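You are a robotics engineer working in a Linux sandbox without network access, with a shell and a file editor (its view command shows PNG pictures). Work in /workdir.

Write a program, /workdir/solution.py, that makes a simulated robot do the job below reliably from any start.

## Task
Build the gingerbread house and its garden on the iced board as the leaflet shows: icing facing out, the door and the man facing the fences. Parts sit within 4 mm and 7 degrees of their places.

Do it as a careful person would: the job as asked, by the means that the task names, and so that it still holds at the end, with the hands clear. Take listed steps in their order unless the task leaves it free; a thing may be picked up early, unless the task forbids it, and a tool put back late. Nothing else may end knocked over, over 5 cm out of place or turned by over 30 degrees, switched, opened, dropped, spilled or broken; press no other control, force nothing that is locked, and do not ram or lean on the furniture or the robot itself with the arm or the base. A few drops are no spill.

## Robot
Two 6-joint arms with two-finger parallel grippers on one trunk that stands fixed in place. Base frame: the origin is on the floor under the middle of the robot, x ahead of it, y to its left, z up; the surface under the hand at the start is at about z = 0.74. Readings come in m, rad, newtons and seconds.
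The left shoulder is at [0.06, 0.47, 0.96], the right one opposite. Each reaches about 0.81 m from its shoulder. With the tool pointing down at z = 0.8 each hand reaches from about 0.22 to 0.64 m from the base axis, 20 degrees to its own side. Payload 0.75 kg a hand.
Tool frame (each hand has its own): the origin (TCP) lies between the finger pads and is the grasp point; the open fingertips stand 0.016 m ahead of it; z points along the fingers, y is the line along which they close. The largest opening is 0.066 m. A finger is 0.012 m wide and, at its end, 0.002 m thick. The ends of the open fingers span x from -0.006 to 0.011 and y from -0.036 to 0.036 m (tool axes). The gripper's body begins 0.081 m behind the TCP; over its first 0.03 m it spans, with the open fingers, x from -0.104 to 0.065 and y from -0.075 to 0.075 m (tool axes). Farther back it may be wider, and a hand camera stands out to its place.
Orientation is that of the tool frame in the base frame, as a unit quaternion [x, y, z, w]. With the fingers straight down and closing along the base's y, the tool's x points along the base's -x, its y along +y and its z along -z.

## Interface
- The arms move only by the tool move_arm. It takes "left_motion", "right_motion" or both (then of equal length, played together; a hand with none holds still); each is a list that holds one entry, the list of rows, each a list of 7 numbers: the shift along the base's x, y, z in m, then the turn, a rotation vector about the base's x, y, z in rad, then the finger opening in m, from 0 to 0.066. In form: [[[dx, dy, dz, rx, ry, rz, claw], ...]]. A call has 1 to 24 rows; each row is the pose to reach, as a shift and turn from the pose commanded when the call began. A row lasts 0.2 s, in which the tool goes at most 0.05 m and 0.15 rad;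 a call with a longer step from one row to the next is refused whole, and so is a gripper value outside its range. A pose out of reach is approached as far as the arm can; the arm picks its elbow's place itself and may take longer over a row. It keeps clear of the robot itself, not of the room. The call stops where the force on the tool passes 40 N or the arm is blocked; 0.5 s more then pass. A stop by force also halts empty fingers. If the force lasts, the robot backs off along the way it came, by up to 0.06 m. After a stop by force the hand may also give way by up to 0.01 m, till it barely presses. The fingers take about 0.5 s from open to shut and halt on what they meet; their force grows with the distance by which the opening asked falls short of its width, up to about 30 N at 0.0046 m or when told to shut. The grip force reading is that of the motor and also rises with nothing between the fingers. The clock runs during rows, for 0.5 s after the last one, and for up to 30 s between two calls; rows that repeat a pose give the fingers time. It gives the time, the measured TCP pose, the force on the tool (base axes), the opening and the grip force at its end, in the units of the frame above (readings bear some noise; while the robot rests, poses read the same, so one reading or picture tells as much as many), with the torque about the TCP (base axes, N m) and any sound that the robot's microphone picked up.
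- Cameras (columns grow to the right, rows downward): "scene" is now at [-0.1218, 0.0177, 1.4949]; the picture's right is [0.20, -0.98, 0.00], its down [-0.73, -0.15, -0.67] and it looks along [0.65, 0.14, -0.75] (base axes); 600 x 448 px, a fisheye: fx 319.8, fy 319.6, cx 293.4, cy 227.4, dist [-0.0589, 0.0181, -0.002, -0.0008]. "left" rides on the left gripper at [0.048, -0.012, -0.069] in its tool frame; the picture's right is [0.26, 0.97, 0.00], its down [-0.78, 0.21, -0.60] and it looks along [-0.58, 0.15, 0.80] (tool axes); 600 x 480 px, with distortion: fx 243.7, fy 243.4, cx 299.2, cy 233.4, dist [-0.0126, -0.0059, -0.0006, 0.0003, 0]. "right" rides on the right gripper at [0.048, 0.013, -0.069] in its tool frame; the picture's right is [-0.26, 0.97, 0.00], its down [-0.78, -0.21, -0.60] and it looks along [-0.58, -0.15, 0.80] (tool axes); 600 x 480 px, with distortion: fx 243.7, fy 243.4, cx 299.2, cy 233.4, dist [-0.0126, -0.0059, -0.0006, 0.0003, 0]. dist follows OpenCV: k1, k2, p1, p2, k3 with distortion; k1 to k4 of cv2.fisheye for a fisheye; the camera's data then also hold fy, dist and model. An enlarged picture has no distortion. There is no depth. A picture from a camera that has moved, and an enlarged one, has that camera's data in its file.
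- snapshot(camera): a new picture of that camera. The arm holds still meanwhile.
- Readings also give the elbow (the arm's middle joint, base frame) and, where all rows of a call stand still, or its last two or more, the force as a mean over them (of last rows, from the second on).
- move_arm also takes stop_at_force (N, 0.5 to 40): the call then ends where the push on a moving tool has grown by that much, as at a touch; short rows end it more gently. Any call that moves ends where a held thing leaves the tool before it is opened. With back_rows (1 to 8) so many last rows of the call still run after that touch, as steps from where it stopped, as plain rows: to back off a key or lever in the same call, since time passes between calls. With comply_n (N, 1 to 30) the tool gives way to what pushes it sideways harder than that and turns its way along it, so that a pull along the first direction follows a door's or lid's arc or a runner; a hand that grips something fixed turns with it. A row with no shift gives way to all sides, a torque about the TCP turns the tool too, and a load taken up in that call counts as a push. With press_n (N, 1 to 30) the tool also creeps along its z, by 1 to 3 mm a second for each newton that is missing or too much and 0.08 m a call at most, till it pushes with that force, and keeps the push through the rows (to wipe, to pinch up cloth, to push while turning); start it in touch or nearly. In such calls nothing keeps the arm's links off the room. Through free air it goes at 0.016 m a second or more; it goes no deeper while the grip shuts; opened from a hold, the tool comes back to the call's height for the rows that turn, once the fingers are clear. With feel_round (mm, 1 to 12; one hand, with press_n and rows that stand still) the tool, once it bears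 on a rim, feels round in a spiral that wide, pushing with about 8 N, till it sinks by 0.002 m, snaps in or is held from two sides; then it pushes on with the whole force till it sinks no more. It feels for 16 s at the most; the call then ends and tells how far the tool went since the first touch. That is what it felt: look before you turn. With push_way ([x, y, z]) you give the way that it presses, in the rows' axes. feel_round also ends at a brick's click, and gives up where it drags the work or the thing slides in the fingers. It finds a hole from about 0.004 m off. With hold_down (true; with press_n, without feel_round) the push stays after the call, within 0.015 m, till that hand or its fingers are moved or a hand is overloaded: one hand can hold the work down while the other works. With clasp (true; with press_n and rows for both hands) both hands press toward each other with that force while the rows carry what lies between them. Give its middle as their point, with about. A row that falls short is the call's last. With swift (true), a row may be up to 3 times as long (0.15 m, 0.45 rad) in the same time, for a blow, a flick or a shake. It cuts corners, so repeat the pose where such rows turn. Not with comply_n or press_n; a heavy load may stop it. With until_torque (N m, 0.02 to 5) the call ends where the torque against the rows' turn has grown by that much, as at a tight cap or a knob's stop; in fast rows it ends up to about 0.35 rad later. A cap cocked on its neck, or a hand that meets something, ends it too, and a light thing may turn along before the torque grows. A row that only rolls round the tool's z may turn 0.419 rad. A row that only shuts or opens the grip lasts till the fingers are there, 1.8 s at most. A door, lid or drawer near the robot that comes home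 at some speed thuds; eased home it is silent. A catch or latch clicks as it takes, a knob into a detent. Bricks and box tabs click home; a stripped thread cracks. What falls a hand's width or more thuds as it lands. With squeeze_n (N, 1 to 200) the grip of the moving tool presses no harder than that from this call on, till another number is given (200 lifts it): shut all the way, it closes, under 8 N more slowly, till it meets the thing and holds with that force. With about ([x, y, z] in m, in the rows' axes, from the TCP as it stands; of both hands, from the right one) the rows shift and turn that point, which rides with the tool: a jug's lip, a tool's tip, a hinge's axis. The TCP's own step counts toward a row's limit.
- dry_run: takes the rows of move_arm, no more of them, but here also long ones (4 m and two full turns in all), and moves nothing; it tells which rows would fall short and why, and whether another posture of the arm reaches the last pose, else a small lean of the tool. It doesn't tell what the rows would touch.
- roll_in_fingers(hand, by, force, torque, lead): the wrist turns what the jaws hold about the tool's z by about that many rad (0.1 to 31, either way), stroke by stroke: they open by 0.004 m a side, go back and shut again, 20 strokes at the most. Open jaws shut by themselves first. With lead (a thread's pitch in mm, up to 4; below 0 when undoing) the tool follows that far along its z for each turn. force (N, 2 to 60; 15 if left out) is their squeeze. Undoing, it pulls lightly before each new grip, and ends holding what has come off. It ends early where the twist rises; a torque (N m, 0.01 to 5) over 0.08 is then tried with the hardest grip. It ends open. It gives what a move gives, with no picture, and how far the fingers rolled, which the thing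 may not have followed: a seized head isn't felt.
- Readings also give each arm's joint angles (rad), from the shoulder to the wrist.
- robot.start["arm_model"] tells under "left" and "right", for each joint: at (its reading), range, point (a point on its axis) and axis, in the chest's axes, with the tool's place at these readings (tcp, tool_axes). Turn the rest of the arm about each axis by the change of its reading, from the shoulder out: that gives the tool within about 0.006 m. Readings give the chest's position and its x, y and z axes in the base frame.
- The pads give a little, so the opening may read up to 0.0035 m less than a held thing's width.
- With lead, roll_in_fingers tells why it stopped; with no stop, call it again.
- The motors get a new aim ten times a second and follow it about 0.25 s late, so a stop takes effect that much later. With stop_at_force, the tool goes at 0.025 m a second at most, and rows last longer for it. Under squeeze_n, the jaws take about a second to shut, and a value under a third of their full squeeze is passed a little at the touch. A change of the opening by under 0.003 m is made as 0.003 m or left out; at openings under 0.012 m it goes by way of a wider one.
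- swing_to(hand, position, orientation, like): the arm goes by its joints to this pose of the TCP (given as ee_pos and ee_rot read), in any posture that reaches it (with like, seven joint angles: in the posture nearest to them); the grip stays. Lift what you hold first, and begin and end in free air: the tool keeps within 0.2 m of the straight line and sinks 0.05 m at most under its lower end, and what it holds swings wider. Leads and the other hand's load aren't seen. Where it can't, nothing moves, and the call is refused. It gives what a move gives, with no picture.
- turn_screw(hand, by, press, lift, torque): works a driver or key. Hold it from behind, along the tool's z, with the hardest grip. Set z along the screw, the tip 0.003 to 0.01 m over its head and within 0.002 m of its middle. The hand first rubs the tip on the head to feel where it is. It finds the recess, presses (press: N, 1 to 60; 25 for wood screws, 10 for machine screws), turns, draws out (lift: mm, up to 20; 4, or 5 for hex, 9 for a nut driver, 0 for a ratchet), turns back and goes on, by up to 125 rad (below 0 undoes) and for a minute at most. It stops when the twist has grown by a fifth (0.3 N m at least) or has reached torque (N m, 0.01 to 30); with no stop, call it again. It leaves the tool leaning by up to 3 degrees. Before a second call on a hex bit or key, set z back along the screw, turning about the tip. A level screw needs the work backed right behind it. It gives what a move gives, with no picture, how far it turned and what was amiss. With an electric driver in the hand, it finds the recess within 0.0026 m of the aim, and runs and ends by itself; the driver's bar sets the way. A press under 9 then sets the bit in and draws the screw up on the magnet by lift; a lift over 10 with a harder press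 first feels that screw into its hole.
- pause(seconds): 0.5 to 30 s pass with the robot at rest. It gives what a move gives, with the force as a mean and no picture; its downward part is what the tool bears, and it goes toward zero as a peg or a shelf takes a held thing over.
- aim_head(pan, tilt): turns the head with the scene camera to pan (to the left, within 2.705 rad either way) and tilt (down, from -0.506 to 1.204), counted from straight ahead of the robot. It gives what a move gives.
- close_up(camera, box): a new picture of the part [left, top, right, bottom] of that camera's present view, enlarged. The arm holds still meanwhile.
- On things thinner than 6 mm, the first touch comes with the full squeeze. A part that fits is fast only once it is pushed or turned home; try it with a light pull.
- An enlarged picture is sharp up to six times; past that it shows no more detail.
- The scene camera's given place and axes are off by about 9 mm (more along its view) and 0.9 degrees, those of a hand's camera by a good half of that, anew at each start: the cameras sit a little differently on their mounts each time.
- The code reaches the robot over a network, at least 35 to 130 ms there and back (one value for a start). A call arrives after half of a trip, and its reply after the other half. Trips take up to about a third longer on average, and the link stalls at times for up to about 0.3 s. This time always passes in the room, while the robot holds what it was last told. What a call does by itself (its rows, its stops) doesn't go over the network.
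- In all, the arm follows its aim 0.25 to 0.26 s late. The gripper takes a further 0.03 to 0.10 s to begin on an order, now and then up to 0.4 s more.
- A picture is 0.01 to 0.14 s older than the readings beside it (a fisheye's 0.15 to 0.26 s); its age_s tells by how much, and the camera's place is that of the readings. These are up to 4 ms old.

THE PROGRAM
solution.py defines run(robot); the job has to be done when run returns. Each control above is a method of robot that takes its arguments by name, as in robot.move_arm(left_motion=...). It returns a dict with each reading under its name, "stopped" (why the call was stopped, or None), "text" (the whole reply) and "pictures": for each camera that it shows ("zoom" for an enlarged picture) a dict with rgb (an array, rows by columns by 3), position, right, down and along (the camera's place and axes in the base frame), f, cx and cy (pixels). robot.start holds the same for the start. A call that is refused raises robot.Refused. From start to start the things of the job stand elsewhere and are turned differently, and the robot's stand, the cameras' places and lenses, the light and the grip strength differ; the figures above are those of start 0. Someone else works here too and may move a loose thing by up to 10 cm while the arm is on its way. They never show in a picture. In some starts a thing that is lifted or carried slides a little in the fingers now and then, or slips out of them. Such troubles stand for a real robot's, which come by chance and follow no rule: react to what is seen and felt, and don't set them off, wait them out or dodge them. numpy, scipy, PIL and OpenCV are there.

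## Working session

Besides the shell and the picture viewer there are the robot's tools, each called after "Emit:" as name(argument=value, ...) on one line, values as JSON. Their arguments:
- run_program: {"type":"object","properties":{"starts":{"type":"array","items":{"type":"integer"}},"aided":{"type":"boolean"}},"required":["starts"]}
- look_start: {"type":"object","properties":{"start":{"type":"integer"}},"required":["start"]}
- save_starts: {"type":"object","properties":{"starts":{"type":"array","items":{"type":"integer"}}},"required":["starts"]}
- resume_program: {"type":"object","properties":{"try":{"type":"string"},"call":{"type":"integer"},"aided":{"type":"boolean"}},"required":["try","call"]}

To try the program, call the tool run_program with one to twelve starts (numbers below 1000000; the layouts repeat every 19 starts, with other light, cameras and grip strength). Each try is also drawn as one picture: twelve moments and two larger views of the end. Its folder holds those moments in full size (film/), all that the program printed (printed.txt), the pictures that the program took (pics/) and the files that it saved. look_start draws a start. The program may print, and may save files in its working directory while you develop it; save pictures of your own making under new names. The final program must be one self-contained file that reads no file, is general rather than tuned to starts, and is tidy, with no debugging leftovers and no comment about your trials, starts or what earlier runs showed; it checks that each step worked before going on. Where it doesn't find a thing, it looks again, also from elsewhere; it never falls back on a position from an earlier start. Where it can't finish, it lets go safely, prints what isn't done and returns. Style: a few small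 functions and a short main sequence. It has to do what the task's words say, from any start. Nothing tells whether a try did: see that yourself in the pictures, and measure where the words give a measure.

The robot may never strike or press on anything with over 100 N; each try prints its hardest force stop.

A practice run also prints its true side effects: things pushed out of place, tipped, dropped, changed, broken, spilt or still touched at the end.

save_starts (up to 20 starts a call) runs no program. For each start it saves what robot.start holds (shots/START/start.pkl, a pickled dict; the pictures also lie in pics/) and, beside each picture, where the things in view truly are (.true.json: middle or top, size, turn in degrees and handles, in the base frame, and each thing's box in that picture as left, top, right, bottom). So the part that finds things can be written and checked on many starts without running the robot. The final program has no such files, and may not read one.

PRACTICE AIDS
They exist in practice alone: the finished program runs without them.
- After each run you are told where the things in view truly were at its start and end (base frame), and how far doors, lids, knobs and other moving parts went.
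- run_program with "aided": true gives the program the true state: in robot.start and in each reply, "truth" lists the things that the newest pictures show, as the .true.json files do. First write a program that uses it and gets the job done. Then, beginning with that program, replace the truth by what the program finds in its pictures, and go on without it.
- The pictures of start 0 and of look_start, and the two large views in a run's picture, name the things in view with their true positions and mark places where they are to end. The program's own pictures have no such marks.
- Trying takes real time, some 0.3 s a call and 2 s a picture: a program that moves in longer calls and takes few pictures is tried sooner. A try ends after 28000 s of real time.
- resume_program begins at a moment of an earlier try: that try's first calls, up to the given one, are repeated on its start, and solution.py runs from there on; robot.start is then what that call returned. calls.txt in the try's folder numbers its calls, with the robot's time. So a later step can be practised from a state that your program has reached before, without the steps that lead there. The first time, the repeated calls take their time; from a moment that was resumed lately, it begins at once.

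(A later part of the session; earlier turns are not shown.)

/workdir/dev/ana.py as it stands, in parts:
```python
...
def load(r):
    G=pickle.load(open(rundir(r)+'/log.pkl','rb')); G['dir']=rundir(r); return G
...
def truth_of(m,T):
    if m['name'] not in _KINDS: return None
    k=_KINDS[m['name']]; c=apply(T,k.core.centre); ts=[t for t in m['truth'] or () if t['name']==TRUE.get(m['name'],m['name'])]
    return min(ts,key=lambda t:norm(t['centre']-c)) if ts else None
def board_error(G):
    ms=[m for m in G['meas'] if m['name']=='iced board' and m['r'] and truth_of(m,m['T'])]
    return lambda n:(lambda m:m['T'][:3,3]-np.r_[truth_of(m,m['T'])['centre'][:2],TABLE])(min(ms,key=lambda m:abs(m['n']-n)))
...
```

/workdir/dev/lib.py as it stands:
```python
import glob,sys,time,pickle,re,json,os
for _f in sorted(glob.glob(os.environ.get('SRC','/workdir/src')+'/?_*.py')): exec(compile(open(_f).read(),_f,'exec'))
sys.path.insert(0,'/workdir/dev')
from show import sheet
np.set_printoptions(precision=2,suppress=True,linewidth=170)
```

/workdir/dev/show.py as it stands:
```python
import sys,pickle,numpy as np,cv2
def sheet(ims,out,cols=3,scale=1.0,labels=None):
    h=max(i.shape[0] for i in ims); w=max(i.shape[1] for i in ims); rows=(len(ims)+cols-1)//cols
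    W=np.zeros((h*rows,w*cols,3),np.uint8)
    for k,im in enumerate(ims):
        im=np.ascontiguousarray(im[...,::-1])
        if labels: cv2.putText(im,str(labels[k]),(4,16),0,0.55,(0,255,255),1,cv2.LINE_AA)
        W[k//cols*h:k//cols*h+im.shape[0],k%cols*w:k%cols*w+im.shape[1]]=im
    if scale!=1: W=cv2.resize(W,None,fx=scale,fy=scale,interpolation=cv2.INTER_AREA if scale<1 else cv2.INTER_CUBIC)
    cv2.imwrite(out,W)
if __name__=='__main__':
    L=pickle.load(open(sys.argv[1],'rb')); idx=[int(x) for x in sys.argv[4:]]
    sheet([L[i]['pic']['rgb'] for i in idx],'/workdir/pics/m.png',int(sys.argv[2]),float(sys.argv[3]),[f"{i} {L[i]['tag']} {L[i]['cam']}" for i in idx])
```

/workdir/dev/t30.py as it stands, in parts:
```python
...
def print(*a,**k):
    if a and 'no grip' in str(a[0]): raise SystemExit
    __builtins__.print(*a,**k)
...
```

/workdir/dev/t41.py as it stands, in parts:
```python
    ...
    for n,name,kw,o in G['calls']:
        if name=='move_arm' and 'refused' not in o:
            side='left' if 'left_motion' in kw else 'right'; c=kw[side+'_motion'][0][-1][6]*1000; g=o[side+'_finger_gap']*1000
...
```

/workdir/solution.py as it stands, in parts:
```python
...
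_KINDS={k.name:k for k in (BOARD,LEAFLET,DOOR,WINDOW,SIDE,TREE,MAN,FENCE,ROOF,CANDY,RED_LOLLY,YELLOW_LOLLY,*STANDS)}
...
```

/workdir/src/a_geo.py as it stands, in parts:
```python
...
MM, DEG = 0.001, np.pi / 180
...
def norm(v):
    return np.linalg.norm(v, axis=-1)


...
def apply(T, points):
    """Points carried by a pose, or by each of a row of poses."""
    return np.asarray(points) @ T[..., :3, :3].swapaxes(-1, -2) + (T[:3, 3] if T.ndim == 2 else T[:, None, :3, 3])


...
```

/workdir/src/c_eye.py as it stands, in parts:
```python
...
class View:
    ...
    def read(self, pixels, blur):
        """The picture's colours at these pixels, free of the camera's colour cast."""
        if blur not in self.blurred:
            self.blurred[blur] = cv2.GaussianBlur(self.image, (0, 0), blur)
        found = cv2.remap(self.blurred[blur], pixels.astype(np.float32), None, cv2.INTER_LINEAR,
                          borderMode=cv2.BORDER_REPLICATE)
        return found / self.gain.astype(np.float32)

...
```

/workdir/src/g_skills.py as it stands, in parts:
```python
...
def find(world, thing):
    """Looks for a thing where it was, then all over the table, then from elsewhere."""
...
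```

```bash
cd /workdir; export SRC=/workdir/old/src_4; timeout 100 python dev/ana.py 14:80 ls | grep '#' | cut -c1-60 | tr '\n' ';'; echo; timeout 200 python dev/t32.py candy 14:62 14:65 14:68 14:51 14:57 14:59 14:80 14:37 14:50 14:85; timeout 100 python dev/ana.py 14:80 tr2 380 480 | cut -c1-130
```

```text
#67 pick_up left window gable;#78 hand_over left window gable;#95 put_down right window gable;#118 pick_up left door gable;#133 put_down left door gable;#161 pick_up left side wall;#171 put_down left side wall;#198 pick_up left side wall;#210 hand_over left side wall;#226 put_down right side wall;#263 pick_up left roof;#274 put_down left roof;#299 pick_up right roof;#311 put_down right roof;#336 pick_up left roof;#349 put_down left roof;#381 pick_up right candy stick;#391 hand_over right candy stick;#408 hand_over left candy stick;#423 hand_over right candy stick;#439 put_down left candy stick;#472 pick_up right tree;#482 hand_over right tree;#500 put_down left tree;#522 pick_up right tree;#536 put_down right tree;#557 pick_up right red lollipop;#572 put_down right red lollipop;#593 pick_up right yellow lollipop;#606 hand_over right yellow lollipop;#614 !! the yellow lollipop isn't where it should be;#616 hand_over right yellow lollipop;#624 !! the yellow lollipop isn't where it should be;#627 hand_over right yellow lollipop;#642 put_down left yellow lollipop;#673 !! the yellow lollipop isn't where it should be;#692 pick_up right man;#702 put_down right man;#724 pick_up right fence;#737 put_down right fence;#763 pick_up right fence;#776 put_down right fence;#818 !! All parts are in their places.;
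2 467 left candy  (-1.0 -7.7  1.0 t91|-1.6 -7.6 -0.1) ( 1.0 -1.7  0.0 t91|-0.2 -1.4 -0.9) ( 2.0 -2.7  3.0 t90| 1.9 -2.0  1.9) 
5 699 right candy (-1.0 -11.7 -0.0 t90| 0.4 -9.6  0.3) ( 1.0 -5.7 -1.0 t90| 2.1 -3.7 -0.2) ( 1.0 -4.7 -0.0 t89| 1.6 -2.8  0.0) FAIL
8 531 left candy  ( 0.0 -9.7  1.0 t91|-0.6 -9.8  0.8) ( 1.0 -3.7  2.0 t91| 0.3 -3.8  1.8) ( 1.0 -3.7  4.0 t91| 1.1 -3.4  4.1) 
1 659 right candy (-2.0 -8.7  0.0 t90|-1.0 -8.9  0.7) ( 0.0 -2.7  0.0 t90| 0.5 -3.3  0.7) (-2.0 -1.7  1.0 t90|-0.7 -3.0  1.7) 
7 576 right candy ( 0.0 -9.7  0.0 t90| 0.8 -8.9  0.4) ( 0.0 -2.7  0.0 t90| 1.2 -2.0 -0.0) ( 0.0 -1.7  1.0 t90| 0.7 -1.0  1.4) 
9 404 right candy (-1.0 -9.7 -2.0 t90|-0.9 -9.3 -0.8) (-1.0 -2.7  1.0 t90|-0.8 -2.5  1.4) (-1.0 -1.7  0.0 t90|-0.5 -0.9  1.1) 
0 439 left candy  ( 1.0 -10.7  1.0 t91|-0.7 -9.2 -0.0) ( 2.0 -6.7  2.0 t91| 0.1 -5.3  1.1) ( 2.0 -1.7  2.0 t90| 0.7 -0.5  1.8) 
7 519 right candy (-2.0 -10.7 -0.0 t91|-1.2 -9.8  0.6) (-1.0 -1.7  1.0 t90|-0.6 -0.4  0.7) (-1.0 -3.7  1.0 t90|-0.9 -1.9  0.3) 
0 425 right candy ( 1.0 -7.7 -0.0 t91| 0.3 -8.4  0.3) ( 0.0 -1.7 -1.0 t90|-0.4 -2.4 -0.5) ( 0.0  0.3 -0.0 t90|-0.2 -0.1 -0.1) 
5 478 right candy ( 0.0 -6.7 -1.0 t90|-0.0 -7.5 -0.8) ( 0.0 -4.7 -0.0 t90| 0.3 -3.3  0.8) ( 0.0 -4.7  1.0 t90|-0.2 -4.0  1.0) 
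378:n380 s ro+0.8/450 e(-0.9 0.4 -1.2) y90/90 t45/45
379:n381 s ro+0.8/450 e(-0.9 0.4 -1.3) y90/90 t45/45
#381 pick_up right candy stick
381:n383 r ca+0.9/205 ca+0.9/307 e(1.7 0.1 0.4) y90/-90 t90/90
383:n385 r ca+0.9/199 ca+0.9/313 e(1.8 -0.0 0.4) y90/-90 t90/90
384:n390 s ca*+0.9/128 e(1.8 -0.3 -1.1) y90/-90 t89/90
385:n391 r ca*+0.9/241 e(1.8 -0.4 -1.2) y90/-90 t89/90
#391 hand_over right candy stick
386:n394 s ca*+0.9/206 e(-1.4 -1.3 -0.8) y114/-66 t104/105
387:n395 r ca*+0.9/197 e(-1.4 -1.3 -0.9) y114/-66 t104/105
389:n398 l fi+0.7/73 ca*+0.9/208 e(-1.3 -1.6 -1.4) y114/-66 t104/105
391:n400 l fi+0.9/117 ca*+0.8/205 e(-1.1 -1.3 -1.1) y114/-66 t104/105
392:n407 s ca*+0.8/193 e(-0.3 -0.3 0.3) y114/-66 t105/105
393:n408 l ca*+0.7/201 e(-0.9 -0.3 0.5) y113/-66 t104/105
#408 hand_over left candy stick
394:n410 s ca*+0.9/239 e(0.7 0.1 -0.8) y102/-79 t60/61
395:n411 l ca*+0.9/183 e(0.7 0.1 -0.9) y102/-79 t60/61
397:n413 r fi+0.9/66 ca*+0.9/273 e(0.4 0.7 0.1) y102/-79 t61/61
399:n415 r fi+0.8/53 ca*+1.0/386 e(0.4 0.9 -0.6) y102/-79 t61/61
400:n422 s ca*+0.9/218 e(-0.3 -0.2 -0.6) y102/-78 t60/61
401:n423 r ca*+0.8/257 e(-0.2 -0.2 -0.7) y102/-78 t60/61
#423 hand_over right candy stick
402:n425 s ca*+0.9/220 e(-0.1 0.2 -0.8) y105/-75 t61/62
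403:n426 r ca*+0.8/222 e(-0.0 0.2 -0.9) y105/-75 t61/62
405:n428 l fi+0.9/109 ca*+0.7/119 e(0.5 -0.2 -0.6) y105/-75 t61/62
407:n430 l fi+0.9/111 ca*+0.9/125 e(0.6 -0.2 -0.4) y105/-75 t61/62
408:n438 s ca*+0.9/245 e(1.1 0.2 -1.3) y105/-75 t61/61
409:n439 l ca*+0.9/182 e(0.9 0.1 -1.1) y105/-75 t61/61
#439 put_down left candy stick
413:n443 s ic+0.9/158 do+0.9/326 wi_0.0/5 ca*_0.0/0 e(-0.6 1.6 -2.5) y-22/156 t90/91
417:n444 l ic+0.9/288 do_0.8/21 wi_0.0/12 ca*+0.8/236 e(-1.5 1.6 -2.4) y-11/157 t90/91
421:n447 r ic+0.8/71 do+0.9/67 wi+0.8/30 ca*+0.9/193 e(-1.0 1.6 -1.4) y4/164 t91/91
425:n448 s ic+0.8/223 do+0.9/214 wi_0.0/0 ca*_0.0/0 e(-1.0 1.6 -1.4) y4/163 t91/91
429:n449 l ic+0.9/267 do_0.6/22 wi_0.0/13 ca*+0.9/193 e(-0.9 1.8 -1.5) y3/163 t91/91
433:n451 r ic+0.9/69 do+1.0/73 wi+0.8/34 ca*+1.0/206 e(-0.8 1.9 -1.4) y30/164 t90/91
437:n452 s ic+0.8/223 do+0.9/198 wi_0.0/0 ca*_0.0/0 e(-0.8 1.8 -1.4) y30/162 t90/91
441:n453 l ic+0.9/270 do_0.7/19 wi_0.0/12 ca*+0.9/194 e(-0.8 1.9 -1.4) y27/161 t90/91
445:n455 r ic+0.8/82 do+0.8/64 wi_0.6/24 ca*+0.9/104 e(-0.0 1.5 -1.2) y160/-89 t90/90
449:n456 s ic+0.8/227 do+0.8/184 wi_0.0/0 ca*_0.0/0 e(-0.1 1.4 -1.2) y159/-75 t90/90
453:n457 l ic+0.9/267 do_0.5/21 wi_0.0/13 ca*+0.9/195 e(-0.1 1.3 -1.3) y148/-71 t90/90
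455:n461 l ic+0.9/297 ca+1.0/218 e(-1.1 0.6 -0.0) y-171/-90 t90/90
456:n465 s ic+0.9/430 e(0.0 -0.0 -0.7) y-90/-90 t0/0
457:n466 s si_0.0/0 e(-0.3 0.7 -1.2) y0/0 t0/0
458:n467 s si_0.0/0 e(-1.7 0.8 -0.9) y180/-180 t0/0
459:n468 s do+0.9/403 e(0.3 0.7 -1.1) y-90/-90 t0/0
460:n469 s wi_0.9/16 e(-1.7 0.2 -1.1) y91/90 t0/0
461:n470 s ca+1.0/247 e(-0.9 0.2 0.2) y-5/-90 t90/90
462:n471 s ro+0.8/450 e(-0.8 0.4 -1.1) y90/90 t45/45
463:n472 s ro+0.8/450 e(-0.8 0.6 -1.3) y90/90 t45/45
#472 pick_up right tree
465:n474 r tr+0.8/221 tr+0.8/213 e(-0.1 -0.1 -0.2) y-103/-103 t0/0
467:n476 r tr+0.7/184 tr+0.8/276 e(-0.1 0.2 -0.1) y-103/-103 t0/0
```

```bash
cd /workdir; export SRC=/workdir/old/src_4; t(){ echo "=== $*"; timeout 100 python dev/ana.py $1 tr2 $2 $3 | cut -c1-125; }; t 14:57 755 800; t 14:80 604 616; t 14:80 660 680; t 14:51 355 375; t 14:51 435 450; t 14:51 725 765; t 14:37 625 645; t 14:59 98 120
```

```text
=== 14:57 755 800
593:n756 l ic+0.9/450 ye*+0.9/141 e(15.5 -9.2 -7.0) y149/-58 t1/42
595:n757 s ic+0.8/183 ye*+0.7/91 e(14.8 -9.8 -7.4) y149/-58 t1/42
597:n758 r ic+0.8/450 ye*NO0.4/151 e(14.5 -9.6 -7.2) y150/-58 t0/42
599:n762 l ic+0.9/450 ye*+0.9/115 e(15.2 -10.1 -7.6) y150/-59 t0/42
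601:n763 s ic+0.8/178 ye*+0.8/60 e(14.9 -10.0 -6.6) y150/-59 t1/42
603:n764 r ic+0.7/450 ye*NO0.4/139 e(14.9 -10.1 -6.7) y150/-59 t1/42
605:n766 l ic+0.9/450 ye*+0.9/108 e(15.5 -10.1 -7.4) y150/-59 t0/42
607:n767 s ic+0.8/174 ye*+0.9/44 e(15.3 -10.0 -7.3) y150/-59 t0/42
609:n768 r ic+0.7/450 ye*NO0.2/110 e(14.2 -10.0 -7.3) y150/-59 t1/42
611:n772 r ic+0.7/450 yeNO0.2/116 e(16.3 70.3 38.3) y150/137 t0/90
613:n773 s ic+0.8/174 yeNO0.0/69 e(16.3 70.3 38.3) y150/137 t0/90
#773 !! the yellow lollipop isn't where it should be
614:n779 s ic+0.9/450 e(-0.0 0.0 -0.7) y-90/-90 t0/0
615:n780 s yeNO0.0/142 e(16.3 70.3 38.3) y150/137 t0/90
616:n782 r yeNO0.0/84 e(16.3 70.3 38.3) y150/137 t0/90
617:n783 r ye_0.0/51 e(16.3 70.3 38.3) y150/137 t0/90
619:n786 s ye+1.0/148 e(-1.2 -0.6 -0.1) y-44/137 t90/90
618:n789 r ye+0.7/167 e(-0.4 -1.4 1.3) y-47/137 t92/90
#789 pick_up right yellow lollipop
620:n792 r ye+0.8/188 e(-1.3 -0.6 0.9) y-44/137 t90/90
621:n795 r ye+0.9/126 e(-1.4 -0.4 1.2) y-44/137 t91/90
=== 14:80 604 616
562:n605 s ye*+0.9/148 e(-0.7 0.2 -0.3) y173/170 t139/139
563:n606 r ye*NO0.4/139 e(-0.7 0.2 -0.3) y173/170 t139/139
#606 hand_over right yellow lollipop
564:n608 s ye*NO0.4/148 e(-0.2 -0.2 0.0) y17/21 t80/80
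565:n609 r ye*+0.6/132 e(-0.8 0.6 -0.5) y20/21 t81/80
567:n611 l fi_0.3/27 ye*+0.6/83 e(-1.1 1.3 -0.0) y20/20 t81/80
569:n613 l fi+0.7/30 ye*NO0.5/72 e(-0.8 1.6 0.0) y20/20 t81/80
571:n614 s fi+0.9/40 ye*NO0.5/162 e(-0.9 1.2 -0.1) y21/20 t81/80
#614 !! the yellow lollipop isn't where it should be
#616 hand_over right yellow lollipop
=== 14:80 660 680
605:n662 r ic+0.6/324 ye*+1.0/121 e(-1.0 0.7 0.4) y105/101 t0/1
607:n663 s ic+0.8/105 ye*_0.0/0 e(-1.0 0.7 0.4) y105/101 t0/1
609:n664 l ic+0.6/181 ye*+0.6/49 e(-1.0 0.5 0.5) y105/101 t0/1
611:n666 r ic+0.6/330 ye*+0.9/112 e(-0.0 -0.7 0.3) y105/101 t0/1
613:n667 s ic+0.8/97 ye*_0.0/0 e(-0.0 -0.6 0.3) y105/101 t0/1
615:n668 l ic+0.6/182 ye*+0.6/44 e(0.0 -0.7 0.4) y105/101 t0/1
617:n672 l ic+0.8/176 yeNO0.4/75 e(-0.6 -0.2 -0.7) y105/101 t0/0
619:n673 s ic+0.8/117 ye_0.0/0 e(-0.6 -0.2 -0.7) y105/101 t0/0
#673 !! the yellow lollipop isn't where it should be
620:n679 s ic+0.9/402 e(0.0 -0.0 -0.7) y-90/-90 t0/0
621:n680 s ye+0.7/154 e(-0.5 0.5 -0.7) y105/101 t0/0
=== 14:51 355 375
211:n355 s ic+0.9/450 do+0.9/450 wi+1.0/73 si*+0.7/129 e(0.2 -0.4 -1.2) y0/1 t6/8
215:n356 r ic+0.9/180 do+0.9/152 wi+0.9/77 si*+0.7/250 e(0.3 -0.4 -1.2) y0/1 t6/8
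219:n358 l ic+0.8/241 do+0.8/198 wi+0.8/152 si*+0.7/164 e(0.6 0.0 -0.1) y0/1 t6/8
223:n359 s ic+0.9/348 do+0.9/450 wi+1.0/73 si*+0.8/120 e(0.6 0.1 -1.1) y0/1 t6/8
227:n360 r ic+0.9/174 do+0.9/93 wi+0.9/80 si*+0.8/271 e(0.8 -0.0 -1.2) y0/1 t6/8
229:n365 r ic+0.7/245 siNO0.2/262 e(-0.1 8.0 -0.1) y0/0 t0/19
231:n366 s ic+0.9/391 siNO0.2/114 e(-0.0 8.0 -0.1) y0/0 t0/19
#366 !! the side wall isn't where it should be
232:n373 s ic+0.9/450 e(0.0 -0.0 -0.7) y-90/-90 t0/0
233:n374 s siNO0.1/450 e(-0.0 8.0 -0.1) y0/0 t0/19
=== 14:51 435 450
300:n435 s ic+0.9/450 e(0.0 -0.0 -0.7) y-90/-90 t0/0
301:n436 s si+0.8/190 e(-1.0 -0.9 -1.8) y2/2 t3/0
302:n437 s si+1.0/129 e(0.1 -0.1 -1.1) y-180/-180 t0/0
303:n438 s do+0.9/450 e(0.5 -0.2 -0.9) y-90/-90 t0/0
304:n439 s wi+1.0/168 e(0.1 -0.6 -1.1) y91/91 t0/0
#439 pick_up left roof
305:n441 l roNO0.0/450 e(-45.2 -40.0 -0.9) y90/-90 t0/0
306:n442 s roNO0.0/383 e(-45.2 -40.0 -0.9) y90/-90 t0/0
#442 !! the roof isn't where it should be
308:n446 s ro+0.9/450 e(0.1 0.9 -0.8) y-90/-90 t0/0
307:n448 l ro+0.9/450 e(-0.6 1.0 -1.0) y-90/-90 t0/0
#448 pick_up left roof
=== 14:51 725 765
639:n725 l ic+0.8/375 tr*+0.6/259 e(0.3 -0.4 1.2) y-89/-90 t0/0
641:n729 r ic+0.5/302 tr*+0.8/313 e(0.2 -0.4 -0.4) y-90/-91 t0/1
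643:n730 s ic_0.0/1 tr*_0.0/0 e(0.2 -0.4 -0.4) y-90/-91 t0/1
645:n731 l ic+0.7/432 tr*+0.6/247 e(0.5 -0.5 -0.3) y-90/-91 t0/1
647:n733 r ic+0.5/263 tr*+0.8/328 e(0.6 -1.2 0.3) y-90/-91 t0/0
649:n734 s ic_0.0/1 tr*_0.0/0 e(0.6 -1.2 0.3) y-90/-91 t0/0
651:n735 l ic+0.6/400 tr*+0.6/252 e(0.6 -1.2 0.3) y-90/-91 t0/0
653:n737 r ic+0.5/265 tr*+0.8/329 e(1.1 -0.7 -0.1) y-90/-91 t0/1
655:n738 s ic_0.0/2 tr*_0.0/0 e(1.1 -0.7 -0.1) y-90/-91 t0/1
657:n739 l ic+0.6/396 tr*+0.6/251 e(1.1 -0.7 -0.2) y-90/-91 t0/1
659:n741 r ic+0.5/254 tr*+0.8/310 e(1.2 -0.7 -0.1) y-90/-91 t0/0
661:n742 s ic_0.0/1 tr*_0.0/0 e(1.2 -0.7 -0.1) y-90/-91 t0/0
663:n743 l ic+0.6/393 tr*+0.5/264 e(1.1 -0.7 -0.1) y-90/-91 t0/0
#745 !! the tree doesn't go in
#748 put_down left tree
665:n750 s ic+0.9/177 tr*+0.8/312 e(0.5 -0.3 -0.4) y-90/-91 t0/0
667:n751 l ic+0.7/387 tr*+0.6/272 e(0.3 -0.4 -0.3) y-90/-91 t0/0
669:n755 r ic+0.5/286 tr*+0.8/319 e(0.4 -0.5 0.0) y-90/-91 t0/0
671:n756 s ic_0.0/1 tr*_0.0/0 e(0.4 -0.5 0.0) y-90/-91 t0/0
673:n757 l ic+0.7/421 tr*+0.6/252 e(0.6 -0.5 -0.1) y-90/-91 t0/0
675:n759 r ic+0.6/262 tr*+0.8/325 e(-0.0 -0.2 0.1) y-90/-91 t0/1
677:n760 s ic_0.0/1 tr*_0.0/0 e(-0.0 -0.2 0.1) y-90/-91 t0/1
679:n761 l ic+0.7/411 tr*+0.5/243 e(0.0 -0.2 0.1) y-90/-91 t0/1
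681:n763 r ic+0.5/255 tr*+0.8/311 e(0.3 -0.5 -1.0) y-90/-91 t0/1
683:n764 s ic_0.0/1 tr*_0.0/0 e(0.3 -0.5 -1.0) y-90/-91 t0/1
685:n765 l ic+0.6/407 tr*NO0.5/215 e(0.3 -0.5 -1.0) y-90/-91 t0/1
=== 14:37 625 645
487:n625 l ic+0.9/191 tr*+0.6/205 e(0.6 -1.3 -0.5) y-90/-90 t0/0
489:n626 s ic_0.0/6 tr*_0.0/8 e(0.6 -1.3 -0.5) y-90/-90 t0/0
491:n627 r ic+0.7/132 tr*NO0.4/272 e(0.6 -1.2 -0.5) y-90/-90 t0/0
493:n629 l ic+0.9/189 tr*+0.6/198 e(0.4 -0.6 -0.9) y-90/-90 t1/0
495:n630 s ic_0.0/6 tr*_0.0/9 e(0.4 -0.6 -0.9) y-90/-90 t1/0
497:n631 r ic+0.7/129 tr*NO0.4/277 e(0.4 -0.5 -0.8) y-90/-90 t1/0
499:n635 r ic+0.6/148 trNO0.4/271 e(-1.6 -0.3 -1.1) y-90/-90 t0/0
501:n636 s ic_0.0/6 tr_0.0/17 e(-1.6 -0.3 -1.1) y-90/-90 t0/0
#636 !! the tree isn't where it should be
502:n642 s ic+0.9/387 e(0.0 -0.0 -0.7) y-90/-90 t0/0
503:n643 s tr+0.7/360 e(-0.6 -0.4 -0.3) y-90/-90 t0/0
#643 pick_up right red lollipop
=== 14:59 98 120
42:n98 r wi*+0.7/200 e(0.1 0.5 -2.4) y-108/-107 t42/42
#98 put_down right window gable
44:n101 s ic+0.9/450 wi*+0.9/175 e(0.0 1.1 -1.6) y90/90 t1/1
46:n102 r ic+0.9/445 wi*+0.7/170 e(-0.4 1.2 -1.6) y90/90 t1/1
48:n107 l ic+0.9/450 wi*+0.7/187 e(-0.1 0.9 -1.1) y90/90 t0/1
50:n108 s ic+0.9/201 wi*+0.8/120 e(0.1 -0.0 -1.1) y90/90 t0/1
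52:n109 r ic+0.8/364 wi*+0.8/187 e(0.1 0.0 -1.1) y90/90 t0/1
54:n112 l ic+0.9/421 wi*+0.8/147 e(-0.0 0.2 -1.0) y90/90 t1/4
56:n113 s ic+0.9/195 wi*+0.8/113 e(1.1 0.4 -1.1) y90/90 t1/4
58:n114 r ic+0.8/314 wi*+0.5/204 e(0.6 1.3 -0.9) y90/90 t1/4
#116 !! the window gable goes askew
#119 put_down right window gable
```

```bash
cd /workdir; export SRC=/workdir/old/src_4; timeout 100 python dev/ana.py 14:57 tr2 715 757 | cut -c1-125; timeout 100 python dev/ana.py 14:57 see 3 0.9 587 589 591 593 595 597
```

```text
563:n715 l ic+0.7/210 re*+0.9/138 e(0.7 0.6 0.1) y-166/-151 t2/1
565:n716 s ic+0.8/147 re*_0.0/0 e(0.7 0.6 0.1) y-166/-151 t2/1
567:n717 r ic+0.6/256 re*+0.9/72 e(0.7 0.6 0.1) y-166/-151 t2/1
569:n720 l ic+0.8/218 re*+0.9/110 e(0.7 0.2 -0.6) y-165/-150 t0/1
571:n721 s ic+0.8/134 re*_0.0/0 e(0.7 0.2 -0.6) y-165/-150 t0/1
573:n722 r ic+0.6/286 re*+0.9/63 e(0.7 0.3 -0.4) y-165/-150 t0/1
575:n724 l ic+0.8/218 re*+0.9/98 e(1.5 0.8 -0.1) y-165/-150 t0/1
577:n725 s ic+0.8/126 re*_0.0/0 e(1.5 0.8 -0.1) y-165/-150 t0/2
579:n726 r ic+0.6/285 re*+0.9/59 e(1.5 0.8 -0.1) y-165/-150 t0/2
581:n730 r ic+0.7/235 re+0.9/76 e(1.4 0.9 -0.2) y-165/-150 t0/2
#730 pick_up right yellow lollipop
582:n737 r yeNO0.3/176 e(-17.3 5.6 15.2) y-4/122 t113/81
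583:n738 s ye+0.9/132 e(-17.4 5.9 15.4) y-5/122 t113/81
584:n741 r yeNO0.4/166 e(-17.4 5.9 15.4) y-5/122 t113/81
585:n742 s ye+0.9/133 e(-17.5 6.0 15.5) y-4/122 t113/81
586:n747 s ye*+0.9/105 e(-16.9 7.2 14.1) y-5/119 t114/82
587:n748 r ye*NO0.4/175 e(-16.9 7.2 13.1) y-5/119 t114/82
#748 put_down right yellow lollipop
589:n751 s ic+0.9/424 ye*+0.8/134 e(15.3 -7.9 -9.7) y150/-48 t15/50
591:n752 r ic+0.8/254 ye*NO0.4/156 e(15.1 -7.8 -8.5) y150/-48 t15/50
593:n756 l ic+0.9/450 ye*+0.9/141 e(15.5 -9.2 -7.0) y149/-58 t1/42
595:n757 s ic+0.8/183 ye*+0.7/91 e(14.8 -9.8 -7.4) y149/-58 t1/42
```

View /workdir/pics/m.png

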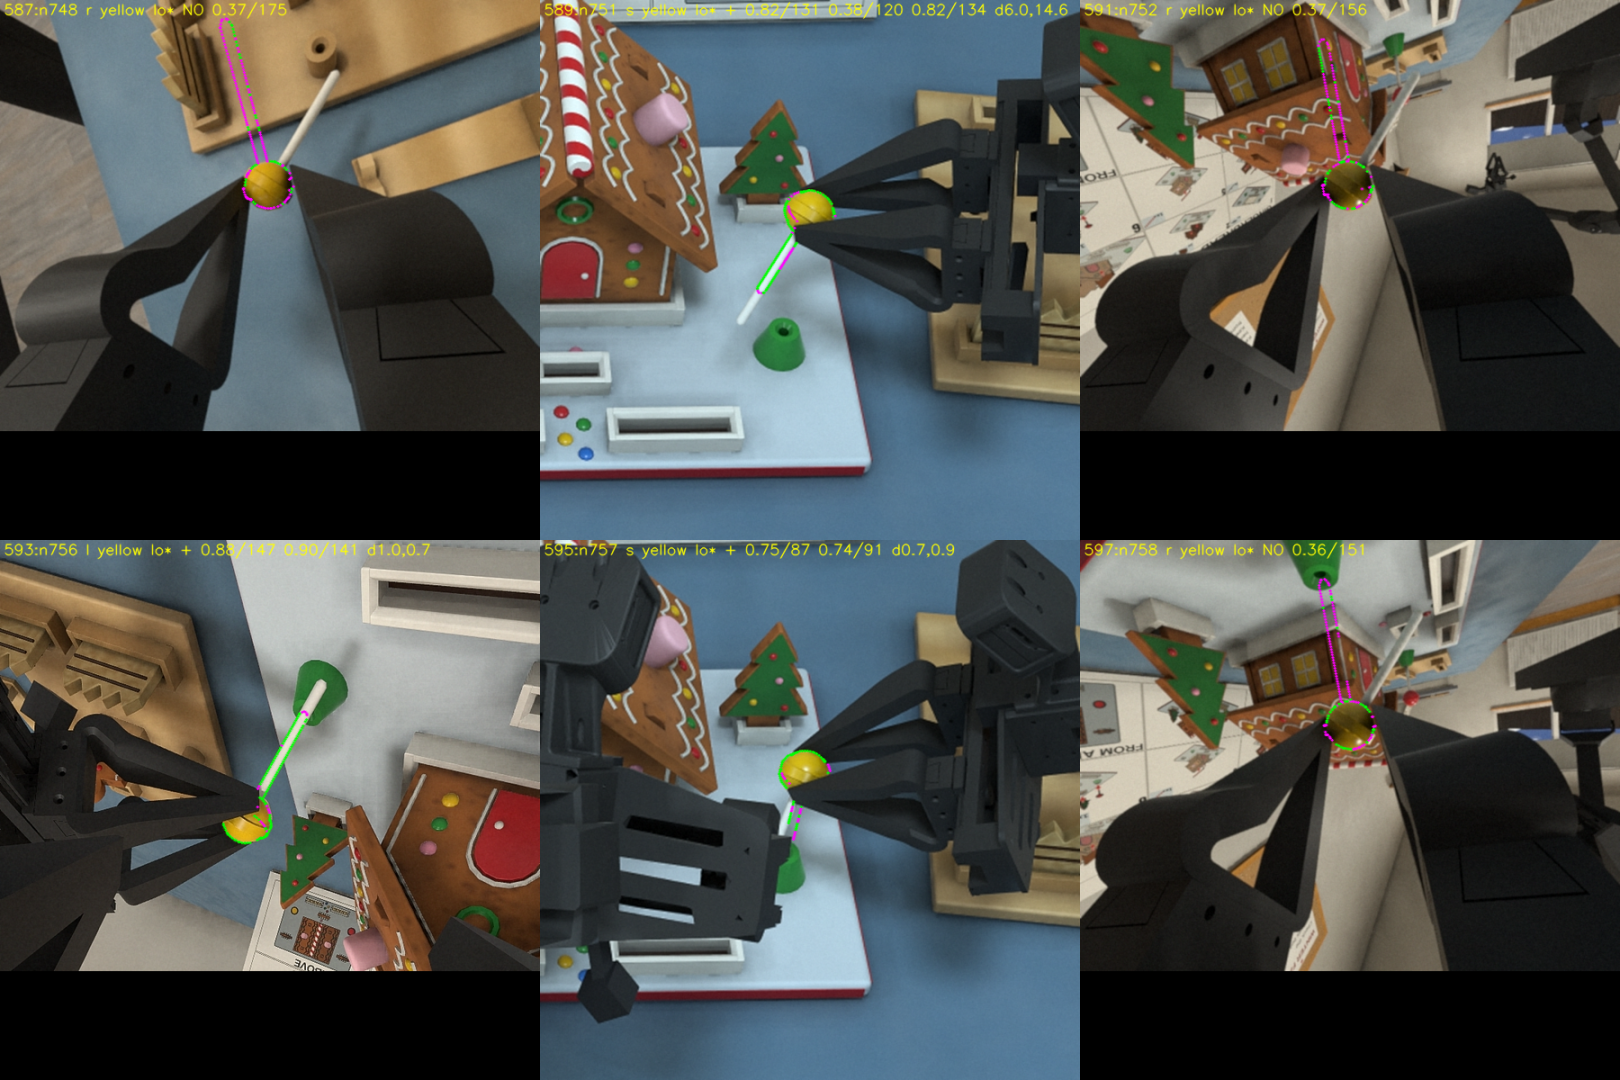

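```bash
cd /workdir; cat dev/lib.py | head -40; cat dev/reg2.py; cat dev/keep.py; ls runs | grep -E "01[0-4]" | tr '\n' ' '
```

```text
import glob,sys,time,pickle,re,json,os
for _f in sorted(glob.glob(os.environ.get('SRC','/workdir/src')+'/?_*.py')): exec(compile(open(_f).read(),_f,'exec'))
sys.path.insert(0,'/workdir/dev')
from show import sheet
np.set_printoptions(precision=2,suppress=True,linewidth=170)
# regression on logged pictures, two processes; summary per kind of picture (old -> new) and outliers
import sys,multiprocessing as mp
__name__='x'
exec(open('/workdir/dev/ana.py').read())
cv2.setNumThreads(1)
def err(m,T,be):
    t=truth_of(m,T)
    if t is None: return np.nan,np.nan
    k=_KINDS[m['name']]; e=norm(apply(T,k.core.centre)-t['centre']-be(m['n']))/MM
    a=abs(np.degrees(np.arccos(T[2,2].clip(-1,1)))-t['tilt'])
    if k is CANDY: a=0
    if not k.round: a=np.hypot(a,(np.degrees(np.arctan2(T[1,0],T[0,0]))-t['yaw']+90)%180-90) if t['tilt']<20 else a
    return e,a
f0=fit; fits=[]
def fit(*a,**k):
    r=f0(*a,**k); fits.append(r); return r
pat,held=sys.argv[1],sys.argv[2]
def one(R):
    G=load(R); be=board_error(G); rows=[]
    for i,m in enumerate(G['meas']):
        if not m['before'] or not re.search(pat,m['name']) or (held=='h' and not m['held']) or (held=='f' and m['held']) or (m['r'] is None and m['fits'][-1][1]<15): continue
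        w,v,t,a,k=restore(G,m); fits.clear(); t0=time.process_time(); r=measure(w,v,t,*a,**k)
        rows.append(((m['name'][:9],m['cam'][0]=='s',m['held']),f'{R}:{i}',(m['r'] is True,r is True,m['fits'][-1][0],fits[-1].share,*err(m,m['T'],be),*err(m,t.T,be),time.process_time()-t0,r is False,m['r'] is False)))
    return rows
import os
pids=[]
for j in range(2):
    if (p:=os.fork())==0:
        pickle.dump([r for R in sys.argv[3+j::2] for r in one(R)],open(f'/tmp/reg{j}.pkl','wb')); os._exit(0)
    pids.append(p)
for p in pids: os.waitpid(p,0)
allr=[r for j in range(2) for r in pickle.load(open(f'/tmp/reg{j}.pkl','rb'))]; rows={}
for k,n,v in allr: rows.setdefault(k,[]).append(v)
rows['all',False,False]=[v for _,_,v in allr]
for k,v in sorted(rows.items()):
    v=np.array(v,float); q=lambda c:'%.2f/%.1f'%(np.nanmean(v[:,c].clip(max=8)),np.nanquantile(v[:,c],.95)) if np.isfinite(v[:,c]).any() else '-'
    print('%-9s %s%s n%3d ok %3d>%3d NO %d>%d share %.2f>%.2f mm %s>%s deg %s>%s cpu %.2f'%(k[0],'s' if k[1] else 'h','*' if k[2] else ' ',len(v),v[:,0].sum(),v[:,1].sum(),v[:,10].sum(),v[:,9].sum(),np.median(v[:,2]),np.median(v[:,3]),q(4),q(6),q(5),q(7),v[:,8].mean()))
d=[(max(v[6]-v[4],(v[7]-v[5])/1.5),n,k[0],v) for k,n,v in allr if np.isfinite(v[4])]
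print('worse:',' '.join('%s %s %.1f>%.1fmm %.0f>%.0fdeg;'%(n[4:],k[:4],v[4],v[6],v[5],v[7]) for x,n,k,v in sorted(d,reverse=True)[:8] if x>1.2))
print('n worse',sum(x>1.2 for x,*_ in d),'n better',sum(max(v[4]-v[6],(v[5]-v[7])/1.5)>1.2 for _,_,_,v in d))
import pickle, time, traceback, io, zlib, base64
_KINDS={k.name:k for k in (BOARD,LEAFLET,DOOR,WINDOW,SIDE,TREE,MAN,FENCE,ROOF,CANDY,RED_LOLLY,YELLOW_LOLLY,*STANDS)}
_REG={**{('K',n):k for n,k in _KINDS.items()},**{('L',n):k.look for n,k in _KINDS.items()},**{('C',n):k.core for n,k in _KINDS.items()},
      ('S','G'):GROUND,('S','T'):TRUNK,('S','F'):FOREARM,('S','U'):UPPER_ARM}
_IDS={id(v):k for k,v in _REG.items()}
_CLS={c.__name__:c for c in (World,Frame,Arm,Belief,Solid,View,Pinch,Place,Match)}
class _P(pickle.Pickler):
    def persistent_id(s,o):
        if type(o).__name__=='_Robot': return ('R',)
        if isinstance(o,type) and _CLS.get(o.__name__) is o: return ('T',o.__name__)
        if isinstance(o,np.ndarray) and o.ndim==3 and o.shape[2]==3 and o.size>100000: return ('I',o.shape)
        return _IDS.get(id(o))
    def reducer_override(s,o):
        if _CLS.get(type(o).__name__) is type(o):
            if isinstance(o,tuple): return tuple.__new__,(type(o),tuple(o))
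            return object.__new__,(type(o),),o.__dict__
        return NotImplemented
def _dumps(o):
    b=io.BytesIO(); _P(b).dump(o); return zlib.compress(b.getvalue(),1)
def _loads(b,robot=None):
    class U(pickle.Unpickler):
        def persistent_load(s,k):
            return robot if k[0]=='R' else _CLS[k[1]] if k[0]=='T' else np.zeros(k[1],np.uint8) if k[0]=='I' else _REG[k]
    return U(io.BytesIO(zlib.decompress(b))).load()
010_start12 010_start13 010_start15 010_start4 011_start31 011_start32 011_start33 011_start38 011_start42 011_start43 011_start46 011_start49 012_start34 012_start35 012_start36 012_start39 012_start40 012_start41 012_start44 012_start45 012_start47 012_start48 013_start61 013_start66 014_start37 014_start50 014_start51 014_start52 014_start57 014_start59 014_start62 014_start64 014_start65 014_start68 014_start80 014_start85 
```

```bash
cd /workdir; cat > dev/t48.py <<'E'
# share statistics by kind and camera role, right vs wrong poses (from logs only)
import sys
__name__='x'
exec(open('/workdir/dev/ana.py').read())
rows={}
for R in sorted(os.listdir('/workdir/runs')):
    if R[:3] not in ('012','013','014') or not os.path.exists('/workdir/runs/'+R+'/log.pkl'): continue
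    G=load(R)
    try: be=board_error(G); be(0)
    except Exception: continue
    for i,m in enumerate(G['meas']):
        if m['name'] not in _KINDS or _KINDS[m['name']].steady or m['r'] is None: continue
        t=truth_of(m,m['T'])
        if t is None: continue
        k=_KINDS[m['name']]; e=norm(apply(m['T'],k.core.centre)-t['centre']-be(m['n']))/MM
        near=m['cam']!='scene' and norm(m['camT'][:3,3]-apply(m['T'],k.core.centre))<0.155
        role='head' if m['cam']=='scene' else 'own' if m['held'] and near else 'near' if near else 'far'
        rows.setdefault((m['name'].split()[-1] if 'lolli' in m['name'] or 'gable' in m['name'] else m['name'],role),[]).append((e,m['fits'][-1][0],m['r'],R[2:3]+':'+R[9:]+':%d'%i))
for k,v in sorted(rows.items()):
    good=np.array([s for e,s,r,_ in v if e<4]); bad=[(s,r,n) for e,s,r,n in v if e>6]
    print('%-11s %-4s right n%4d q01 %.2f q05 %.2f q50 %.2f NO %3d (<.4: %d)| wrong n%3d accepted %d'%(*k,len(good),*np.quantile(good,[.01,.05,.5]),(good<0.5).sum(),(good<0.4).sum(),len(bad),sum(r for s,r,n in bad)),
          ' '.join('%s=%.1f'%(n,s) for s,r,n in bad if r)[:70])
E
export SRC=/workdir/old/src_4; timeout 500 python dev/t48.py
```

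```text
candy stick far  right n  47 q01 0.47 q05 0.63 q50 0.89 NO   1 (<.4: 0)| wrong n  0 accepted 0 
candy stick head right n 119 q01 0.61 q05 0.69 q50 0.92 NO   1 (<.4: 1)| wrong n  3 accepted 3 2:39:375=0.7 2:44:363=0.8 2:48:406=0.9
candy stick near right n  40 q01 0.78 q05 0.82 q50 0.92 NO   0 (<.4: 0)| wrong n  2 accepted 2 2:48:403=0.9 2:48:405=0.9
candy stick own  right n 159 q01 0.56 q05 0.63 q50 0.85 NO   0 (<.4: 0)| wrong n  2 accepted 2 2:44:362=0.6 2:48:407=0.9
fence       far  right n  50 q01 0.54 q05 0.57 q50 0.68 NO   0 (<.4: 0)| wrong n  0 accepted 0 
fence       head right n 128 q01 0.42 q05 0.56 q50 0.84 NO   3 (<.4: 1)| wrong n  5 accepted 2 2:48:629=0.5 2:48:657=0.6
fence       near right n  61 q01 0.30 q05 0.59 q50 0.81 NO   3 (<.4: 2)| wrong n  0 accepted 0 
fence       own  right n 155 q01 0.36 q05 0.41 q50 0.65 NO  33 (<.4: 5)| wrong n  6 accepted 5 2:48:631=0.6 2:48:635=0.6 2:48:659=0.6 2:48:663=0.8 4:62:708=0.8
gable       far  right n 634 q01 0.44 q05 0.55 q50 0.84 NO  13 (<.4: 3)| wrong n 13 accepted 5 2:47:39=0.5 2:47:69=0.6 2:47:75=0.5 2:48:236=0.8 2:48:263=0.7
gable       head right n1218 q01 0.76 q05 0.81 q50 0.92 NO   0 (<.4: 0)| wrong n 17 accepted 6 2:40:174=1.0 2:40:186=0.9 2:40:327=0.8 2:48:125=0.7 4:50:215=0.8 4:59:
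gable       near right n 454 q01 0.41 q05 0.52 q50 0.78 NO  21 (<.4: 4)| wrong n  4 accepted 4 2:40:122=1.0 2:40:130=0.9 2:40:323=0.6 2:48:121=0.7
gable       own  right n 372 q01 0.41 q05 0.51 q50 0.72 NO  14 (<.4: 2)| wrong n  3 accepted 3 2:47:37=0.7 3:66:92=0.6 3:66:110=0.7
lollipop    far  right n 167 q01 0.44 q05 0.66 q50 0.88 NO   4 (<.4: 1)| wrong n 33 accepted 18 2:34:439=0.9 2:36:566=0.5 2:41:550=0.6 2:41:555=0.6 2:41:562=0.6 2:41:
lollipop    head right n 160 q01 0.40 q05 0.64 q50 0.92 NO   5 (<.4: 2)| wrong n 79 accepted 65 2:34:11=0.9 2:34:437=0.9 2:34:467=1.0 2:35:9=0.9 2:36:8=0.8 2:36:9=0.6
lollipop    near right n  51 q01 0.67 q05 0.76 q50 0.93 NO   0 (<.4: 0)| wrong n 35 accepted 8 2:34:440=1.0 2:34:469=1.0 2:34:470=1.0 2:34:471=1.0 2:48:554=1.0 2:48:
lollipop    own  right n 190 q01 0.43 q05 0.53 q50 0.78 NO   7 (<.4: 2)| wrong n 10 accepted 5 2:34:442=0.7 2:34:473=0.9 2:45:574=0.7 2:45:578=0.7 2:48:557=0.9
man         far  right n  44 q01 0.59 q05 0.74 q50 0.83 NO   0 (<.4: 0)| wrong n  0 accepted 0 
man         head right n  49 q01 0.42 q05 0.49 q50 0.74 NO   3 (<.4: 1)| wrong n  0 accepted 0 
man         near right n  15 q01 0.76 q05 0.77 q50 0.80 NO   0 (<.4: 0)| wrong n  0 accepted 0 
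man         own  right n  62 q01 0.61 q05 0.65 q50 0.77 NO   0 (<.4: 0)| wrong n  0 accepted 0 
roof        far  right n 156 q01 0.48 q05 0.55 q50 0.75 NO   3 (<.4: 0)| wrong n  8 accepted 8 2:45:297=0.9 2:48:292=1.0 2:48:356=0.9 3:66:21=0.9 3:66:23=0.9 4:62:23
roof        head right n 432 q01 0.42 q05 0.49 q50 0.73 NO  27 (<.4: 3)| wrong n 29 accepted 23 2:34:9=0.9 2:35:7=1.0 2:36:7=0.9 2:41:7=0.9 2:44:198=0.7 2:45:9=0.9 2:
roof        near right n 118 q01 0.64 q05 0.75 q50 0.90 NO   0 (<.4: 0)| wrong n  7 accepted 6 2:48:293=0.8 2:48:294=0.8 2:48:357=1.0 2:48:358=1.0 4:62:270=0.9 4:62:
roof        own  right n 265 q01 0.50 q05 0.54 q50 0.68 NO   5 (<.4: 0)| wrong n 35 accepted 32 2:40:245=0.7 2:40:253=0.8 2:40:261=0.7 2:40:269=0.7 2:40:277=0.7 2:40:
side wall   far  right n 158 q01 0.30 q05 0.59 q50 0.88 NO   5 (<.4: 3)| wrong n  5 accepted 2 2:36:214=0.9 2:45:168=0.8
side wall   head right n 277 q01 0.56 q05 0.65 q50 0.87 NO   0 (<.4: 0)| wrong n  3 accepted 1 2:44:148=0.7
side wall   near right n  56 q01 0.52 q05 0.60 q50 0.85 NO   1 (<.4: 0)| wrong n  0 accepted 0 
side wall   own  right n 301 q01 0.53 q05 0.65 q50 0.79 NO   1 (<.4: 1)| wrong n  4 accepted 4 2:36:216=0.7 2:39:170=0.7 2:44:152=0.6 2:45:170=0.8
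tree        far  right n  91 q01 0.59 q05 0.62 q50 0.78 NO   0 (<.4: 0)| wrong n  0 accepted 0 
tree        head right n 259 q01 0.54 q05 0.58 q50 0.76 NO   0 (<.4: 0)| wrong n  1 accepted 1 2:48:502=0.9
tree        near right n  79 q01 0.39 q05 0.52 q50 0.70 NO   4 (<.4: 2)| wrong n  2 accepted 2 2:48:499=0.8 2:48:501=0.7
tree        own  right n 264 q01 0.29 q05 0.39 q50 0.56 NO  74 (<.4: 15)| wrong n  0 accepted 0 
```

```bash
cd /workdir; cat > dev/t49.py <<'E'
import sys
__name__='x'
exec(open('/workdir/dev/ana.py').read())
from collections import Counter
C=Counter()
for R in sorted(os.listdir('/workdir/runs')):
    if R[:3] not in ('012','013','014') or not os.path.exists('/workdir/runs/'+R+'/log.pkl'): continue
    G=load(R)
    for n,f,kw,o in G['calls']:
        if f=='move_arm' and 'text' in o:
            t=o['text']; head=t[:t.find('time:')] if 'time:' in t else t[:200]
            key=re.sub(r'[-\d.]+','N',head)[:230]
            if C[key]<1 or 'reach' in key: print(R,n,repr(head[:330]))
            C[key]+=1
for k,v in C.most_common(): print(v,repr(k[:100]))
E
export SRC=/workdir/old/src_4; timeout 500 python dev/t49.py | cut -c1-400 | head -50
```

```text
012_start34 1 ''
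8949 ''
```

```bash
cd /workdir; cat > dev/t49.py <<'E'
import sys
__name__='x'
exec(open('/workdir/dev/ana.py').read())
from collections import Counter
C=Counter()
for R in sorted(os.listdir('/workdir/runs')):
    if R[:3] not in ('012','013','014') or not os.path.exists('/workdir/runs/'+R+'/log.pkl'): continue
    G=load(R)
    for n,f,kw,o in G['calls']:
        if f=='move_arm' and 'text' in o:
            for l in o['text'].split('\n'):
                key=re.sub(r'[-\d.]+','N',l)[:70]
                if (C[key]<1 and len(l)>70) or 'reach' in l: print(R,n,l[:330])
                C[key]+=1
for k,v in C.most_common(): print(v,repr(k[:60]),end='; ')
E
export SRC=/workdir/old/src_4; timeout 500 python dev/t49.py | cut -c1-1800 | head -50
```

```text
012_start34 1 right_joint angles: [-0.747, -0.461, 0.0, 1.957, -0.007, 1.646, -0.747]
012_start44 238 stopped in row 7 (left hand): the held thing left the tool; the commanded pose is now the measured one
014_start65 894 left hand out of reach, approached as far as the arm can: row 12 (row 12: the arm would meet the robot's body; short by 0.003 m and 0.0 rad)
8949 'time: N'; 8949 'left_ee_pos: [N, N, N]'; 8949 'left_ee_rot: [N, N, N, N]'; 8949 'left_wrist_force: [N, N, N]'; 8949 'left_moment: [N, N, N]'; 8949 'left_finger_gap: N'; 8949 'left_gripper_force: N'; 8949 'left_joint angles: [N, N, N, N, N, N, N]'; 8949 'left_elbow: [N, N, N]'; 8949 'right_ee_pos: [N, N, N]'; 8949 'right_ee_rot: [N, N, N, N]'; 8949 'right_wrist_force: [N, N, N]'; 8949 'right_moment: [N, N, N]'; 8949 'right_finger_gap: N'; 8949 'right_gripper_force: N'; 8949 'right_joint angles: [N, N, N, N, N, N, N]'; 8949 'right_elbow: [N, N, N]'; 8949 'chest position: [N, N, N]'; 8949 'chest axes: [[N, N, N], [N, N, N], [N, N, N]]'; 8949 'head pan, tilt: [N, N]';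 4924 "right joints allow a turn about the tool's z of: [N, N]"; 4025 "left joints allow a turn about the tool's z of: [N, N]"; 848 'left_mean force: [N, N, N]'; 848 'right_mean force: [N, N, N]'; 4 'stopped in row N (left hand): the held thing left the tool; '; 1 'left hand out of reach, approached as far as the arm can: ro'; 
```

```bash
cd /workdir; cat > dev/t49.py <<'E'
import sys
__name__='x'
exec(open('/workdir/dev/ana.py').read())
for R in sorted(os.listdir('/workdir/runs')):
    if not os.path.exists('/workdir/runs/'+R+'/log.pkl'): continue
    try: G=load(R)
    except Exception as e: print(R,'?'); continue
    ev=[]
    for n,f,kw,o in G['calls']:
        if f=='move_arm' and o.get('stopped'):
            last=[t for k,t in G['notes'] if k<n and not t.startswith('!!')][-1:]
            picks=sum(t.startswith('pick_up') for k,t in G['notes'] if k<n)
            ev.append((n,round(o['time']),picks,last,o['stopped'][8:50]))
    ev+=[(k,t) for k,t in G['notes'] if 'left the hand' in t]
    print(R,len(G['calls']),'picks',sum(t.startswith('pick_up') for k,t in G['notes']),*ev) if ev else print(R[1:3]+':'+R[9:],sum(t.startswith('pick_up') for k,t in G['notes']),end='; ')
E
export SRC=/workdir/old/src_4; timeout 500 python dev/t49.py | cut -c1-600; timeout 100 python dev/ana.py 14:52 tr2 385 416 | cut -c1-125
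```

```text
005_start18 ?
006_start12 ?
006_start13 ?
006_start4 ?
006_start8 ?
07:0 0; 07:13 0; 07:8 0; 07:9 0; 08:12 1; 08:13 1; 08:8 1; 09:12 0; 10:12 6; 10:13 5; 10:15 5; 10:4 18; 11:31 2; 11:32 4; 11:33 2; 11:38 0; 11:42 0; 11:43 4; 11:46 4; 11:49 1; 12:34 16; 12:35 14; 12:36 11; 12:39 15; 12:40 6; 12:41 22; 012_start44 774 picks 16 (238, 401, 5, ['put_down left roof'], 'in row 7 (left hand): the held thing left ')
12:45 15; 012_start47 423 picks 2 (70, 143, 1, ['hand_over left window gable'], 'in row 1 (left hand): the held thing left ') (75, '!! the window gable has left the hand')
12:48 17; 13:61 2; 13:66 1; 14:37 18; 014_start50 746 picks 16 (164, 373, 2, ['pick_up left door gable'], 'in row 7 (left hand): the held thing left ')
14:51 16; 014_start52 448 picks 2 (404, 1007, 2, ['put_down left door gable'], 'in row 6 (left hand): the held thing left ')
14:57 17; 14:59 14; 14:62 16; 14:64 4; 14:65 10; 14:68 15; 14:80 15; 14:85 15; 
66:n385 r ic+0.8/306 wi*+0.7/121 e(0.1 0.6 -1.8) y90/90 t4/3
68:n390 r ic+0.9/286 wi+0.8/195 e(-0.0 1.6 -1.1) y90/90 t1/0
#390 pick_up left door gable
70:n395 l wa+0.6/137 do+0.7/172 e(-1.9 1.7 -1.1) y-80/-80 t0/0
72:n397 l wa+0.8/76 do+0.8/175 e(-2.0 1.6 -1.0) y-80/-80 t0/0
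73:n402 s do*+0.9/450 e(-1.8 1.6 -2.6) y-80/-81 t0/0
74:n403 l do*+0.8/172 e(-1.8 1.3 -2.5) y-80/-81 t0/0
#403 put_down left door gable
#404 !! the left arm stopped: stopped in row 6 (left hand): the held thing left the tool; the commanded pose is now the measu
76:n409 s do+0.9/450 e(-2.6 2.6 -1.1) y-109/-110 t97/97
75:n412 l do+0.9/450 e(-3.1 2.0 -2.0) y-109/-110 t96/97
77:n415 s ic+0.9/450 e(0.0 0.0 -0.7) y-90/-90 t0/0
78:n416 s wi+0.9/199 e(-0.1 1.2 -1.2) y90/90 t1/0
#416 !! no grip gets the door gable to its place
```

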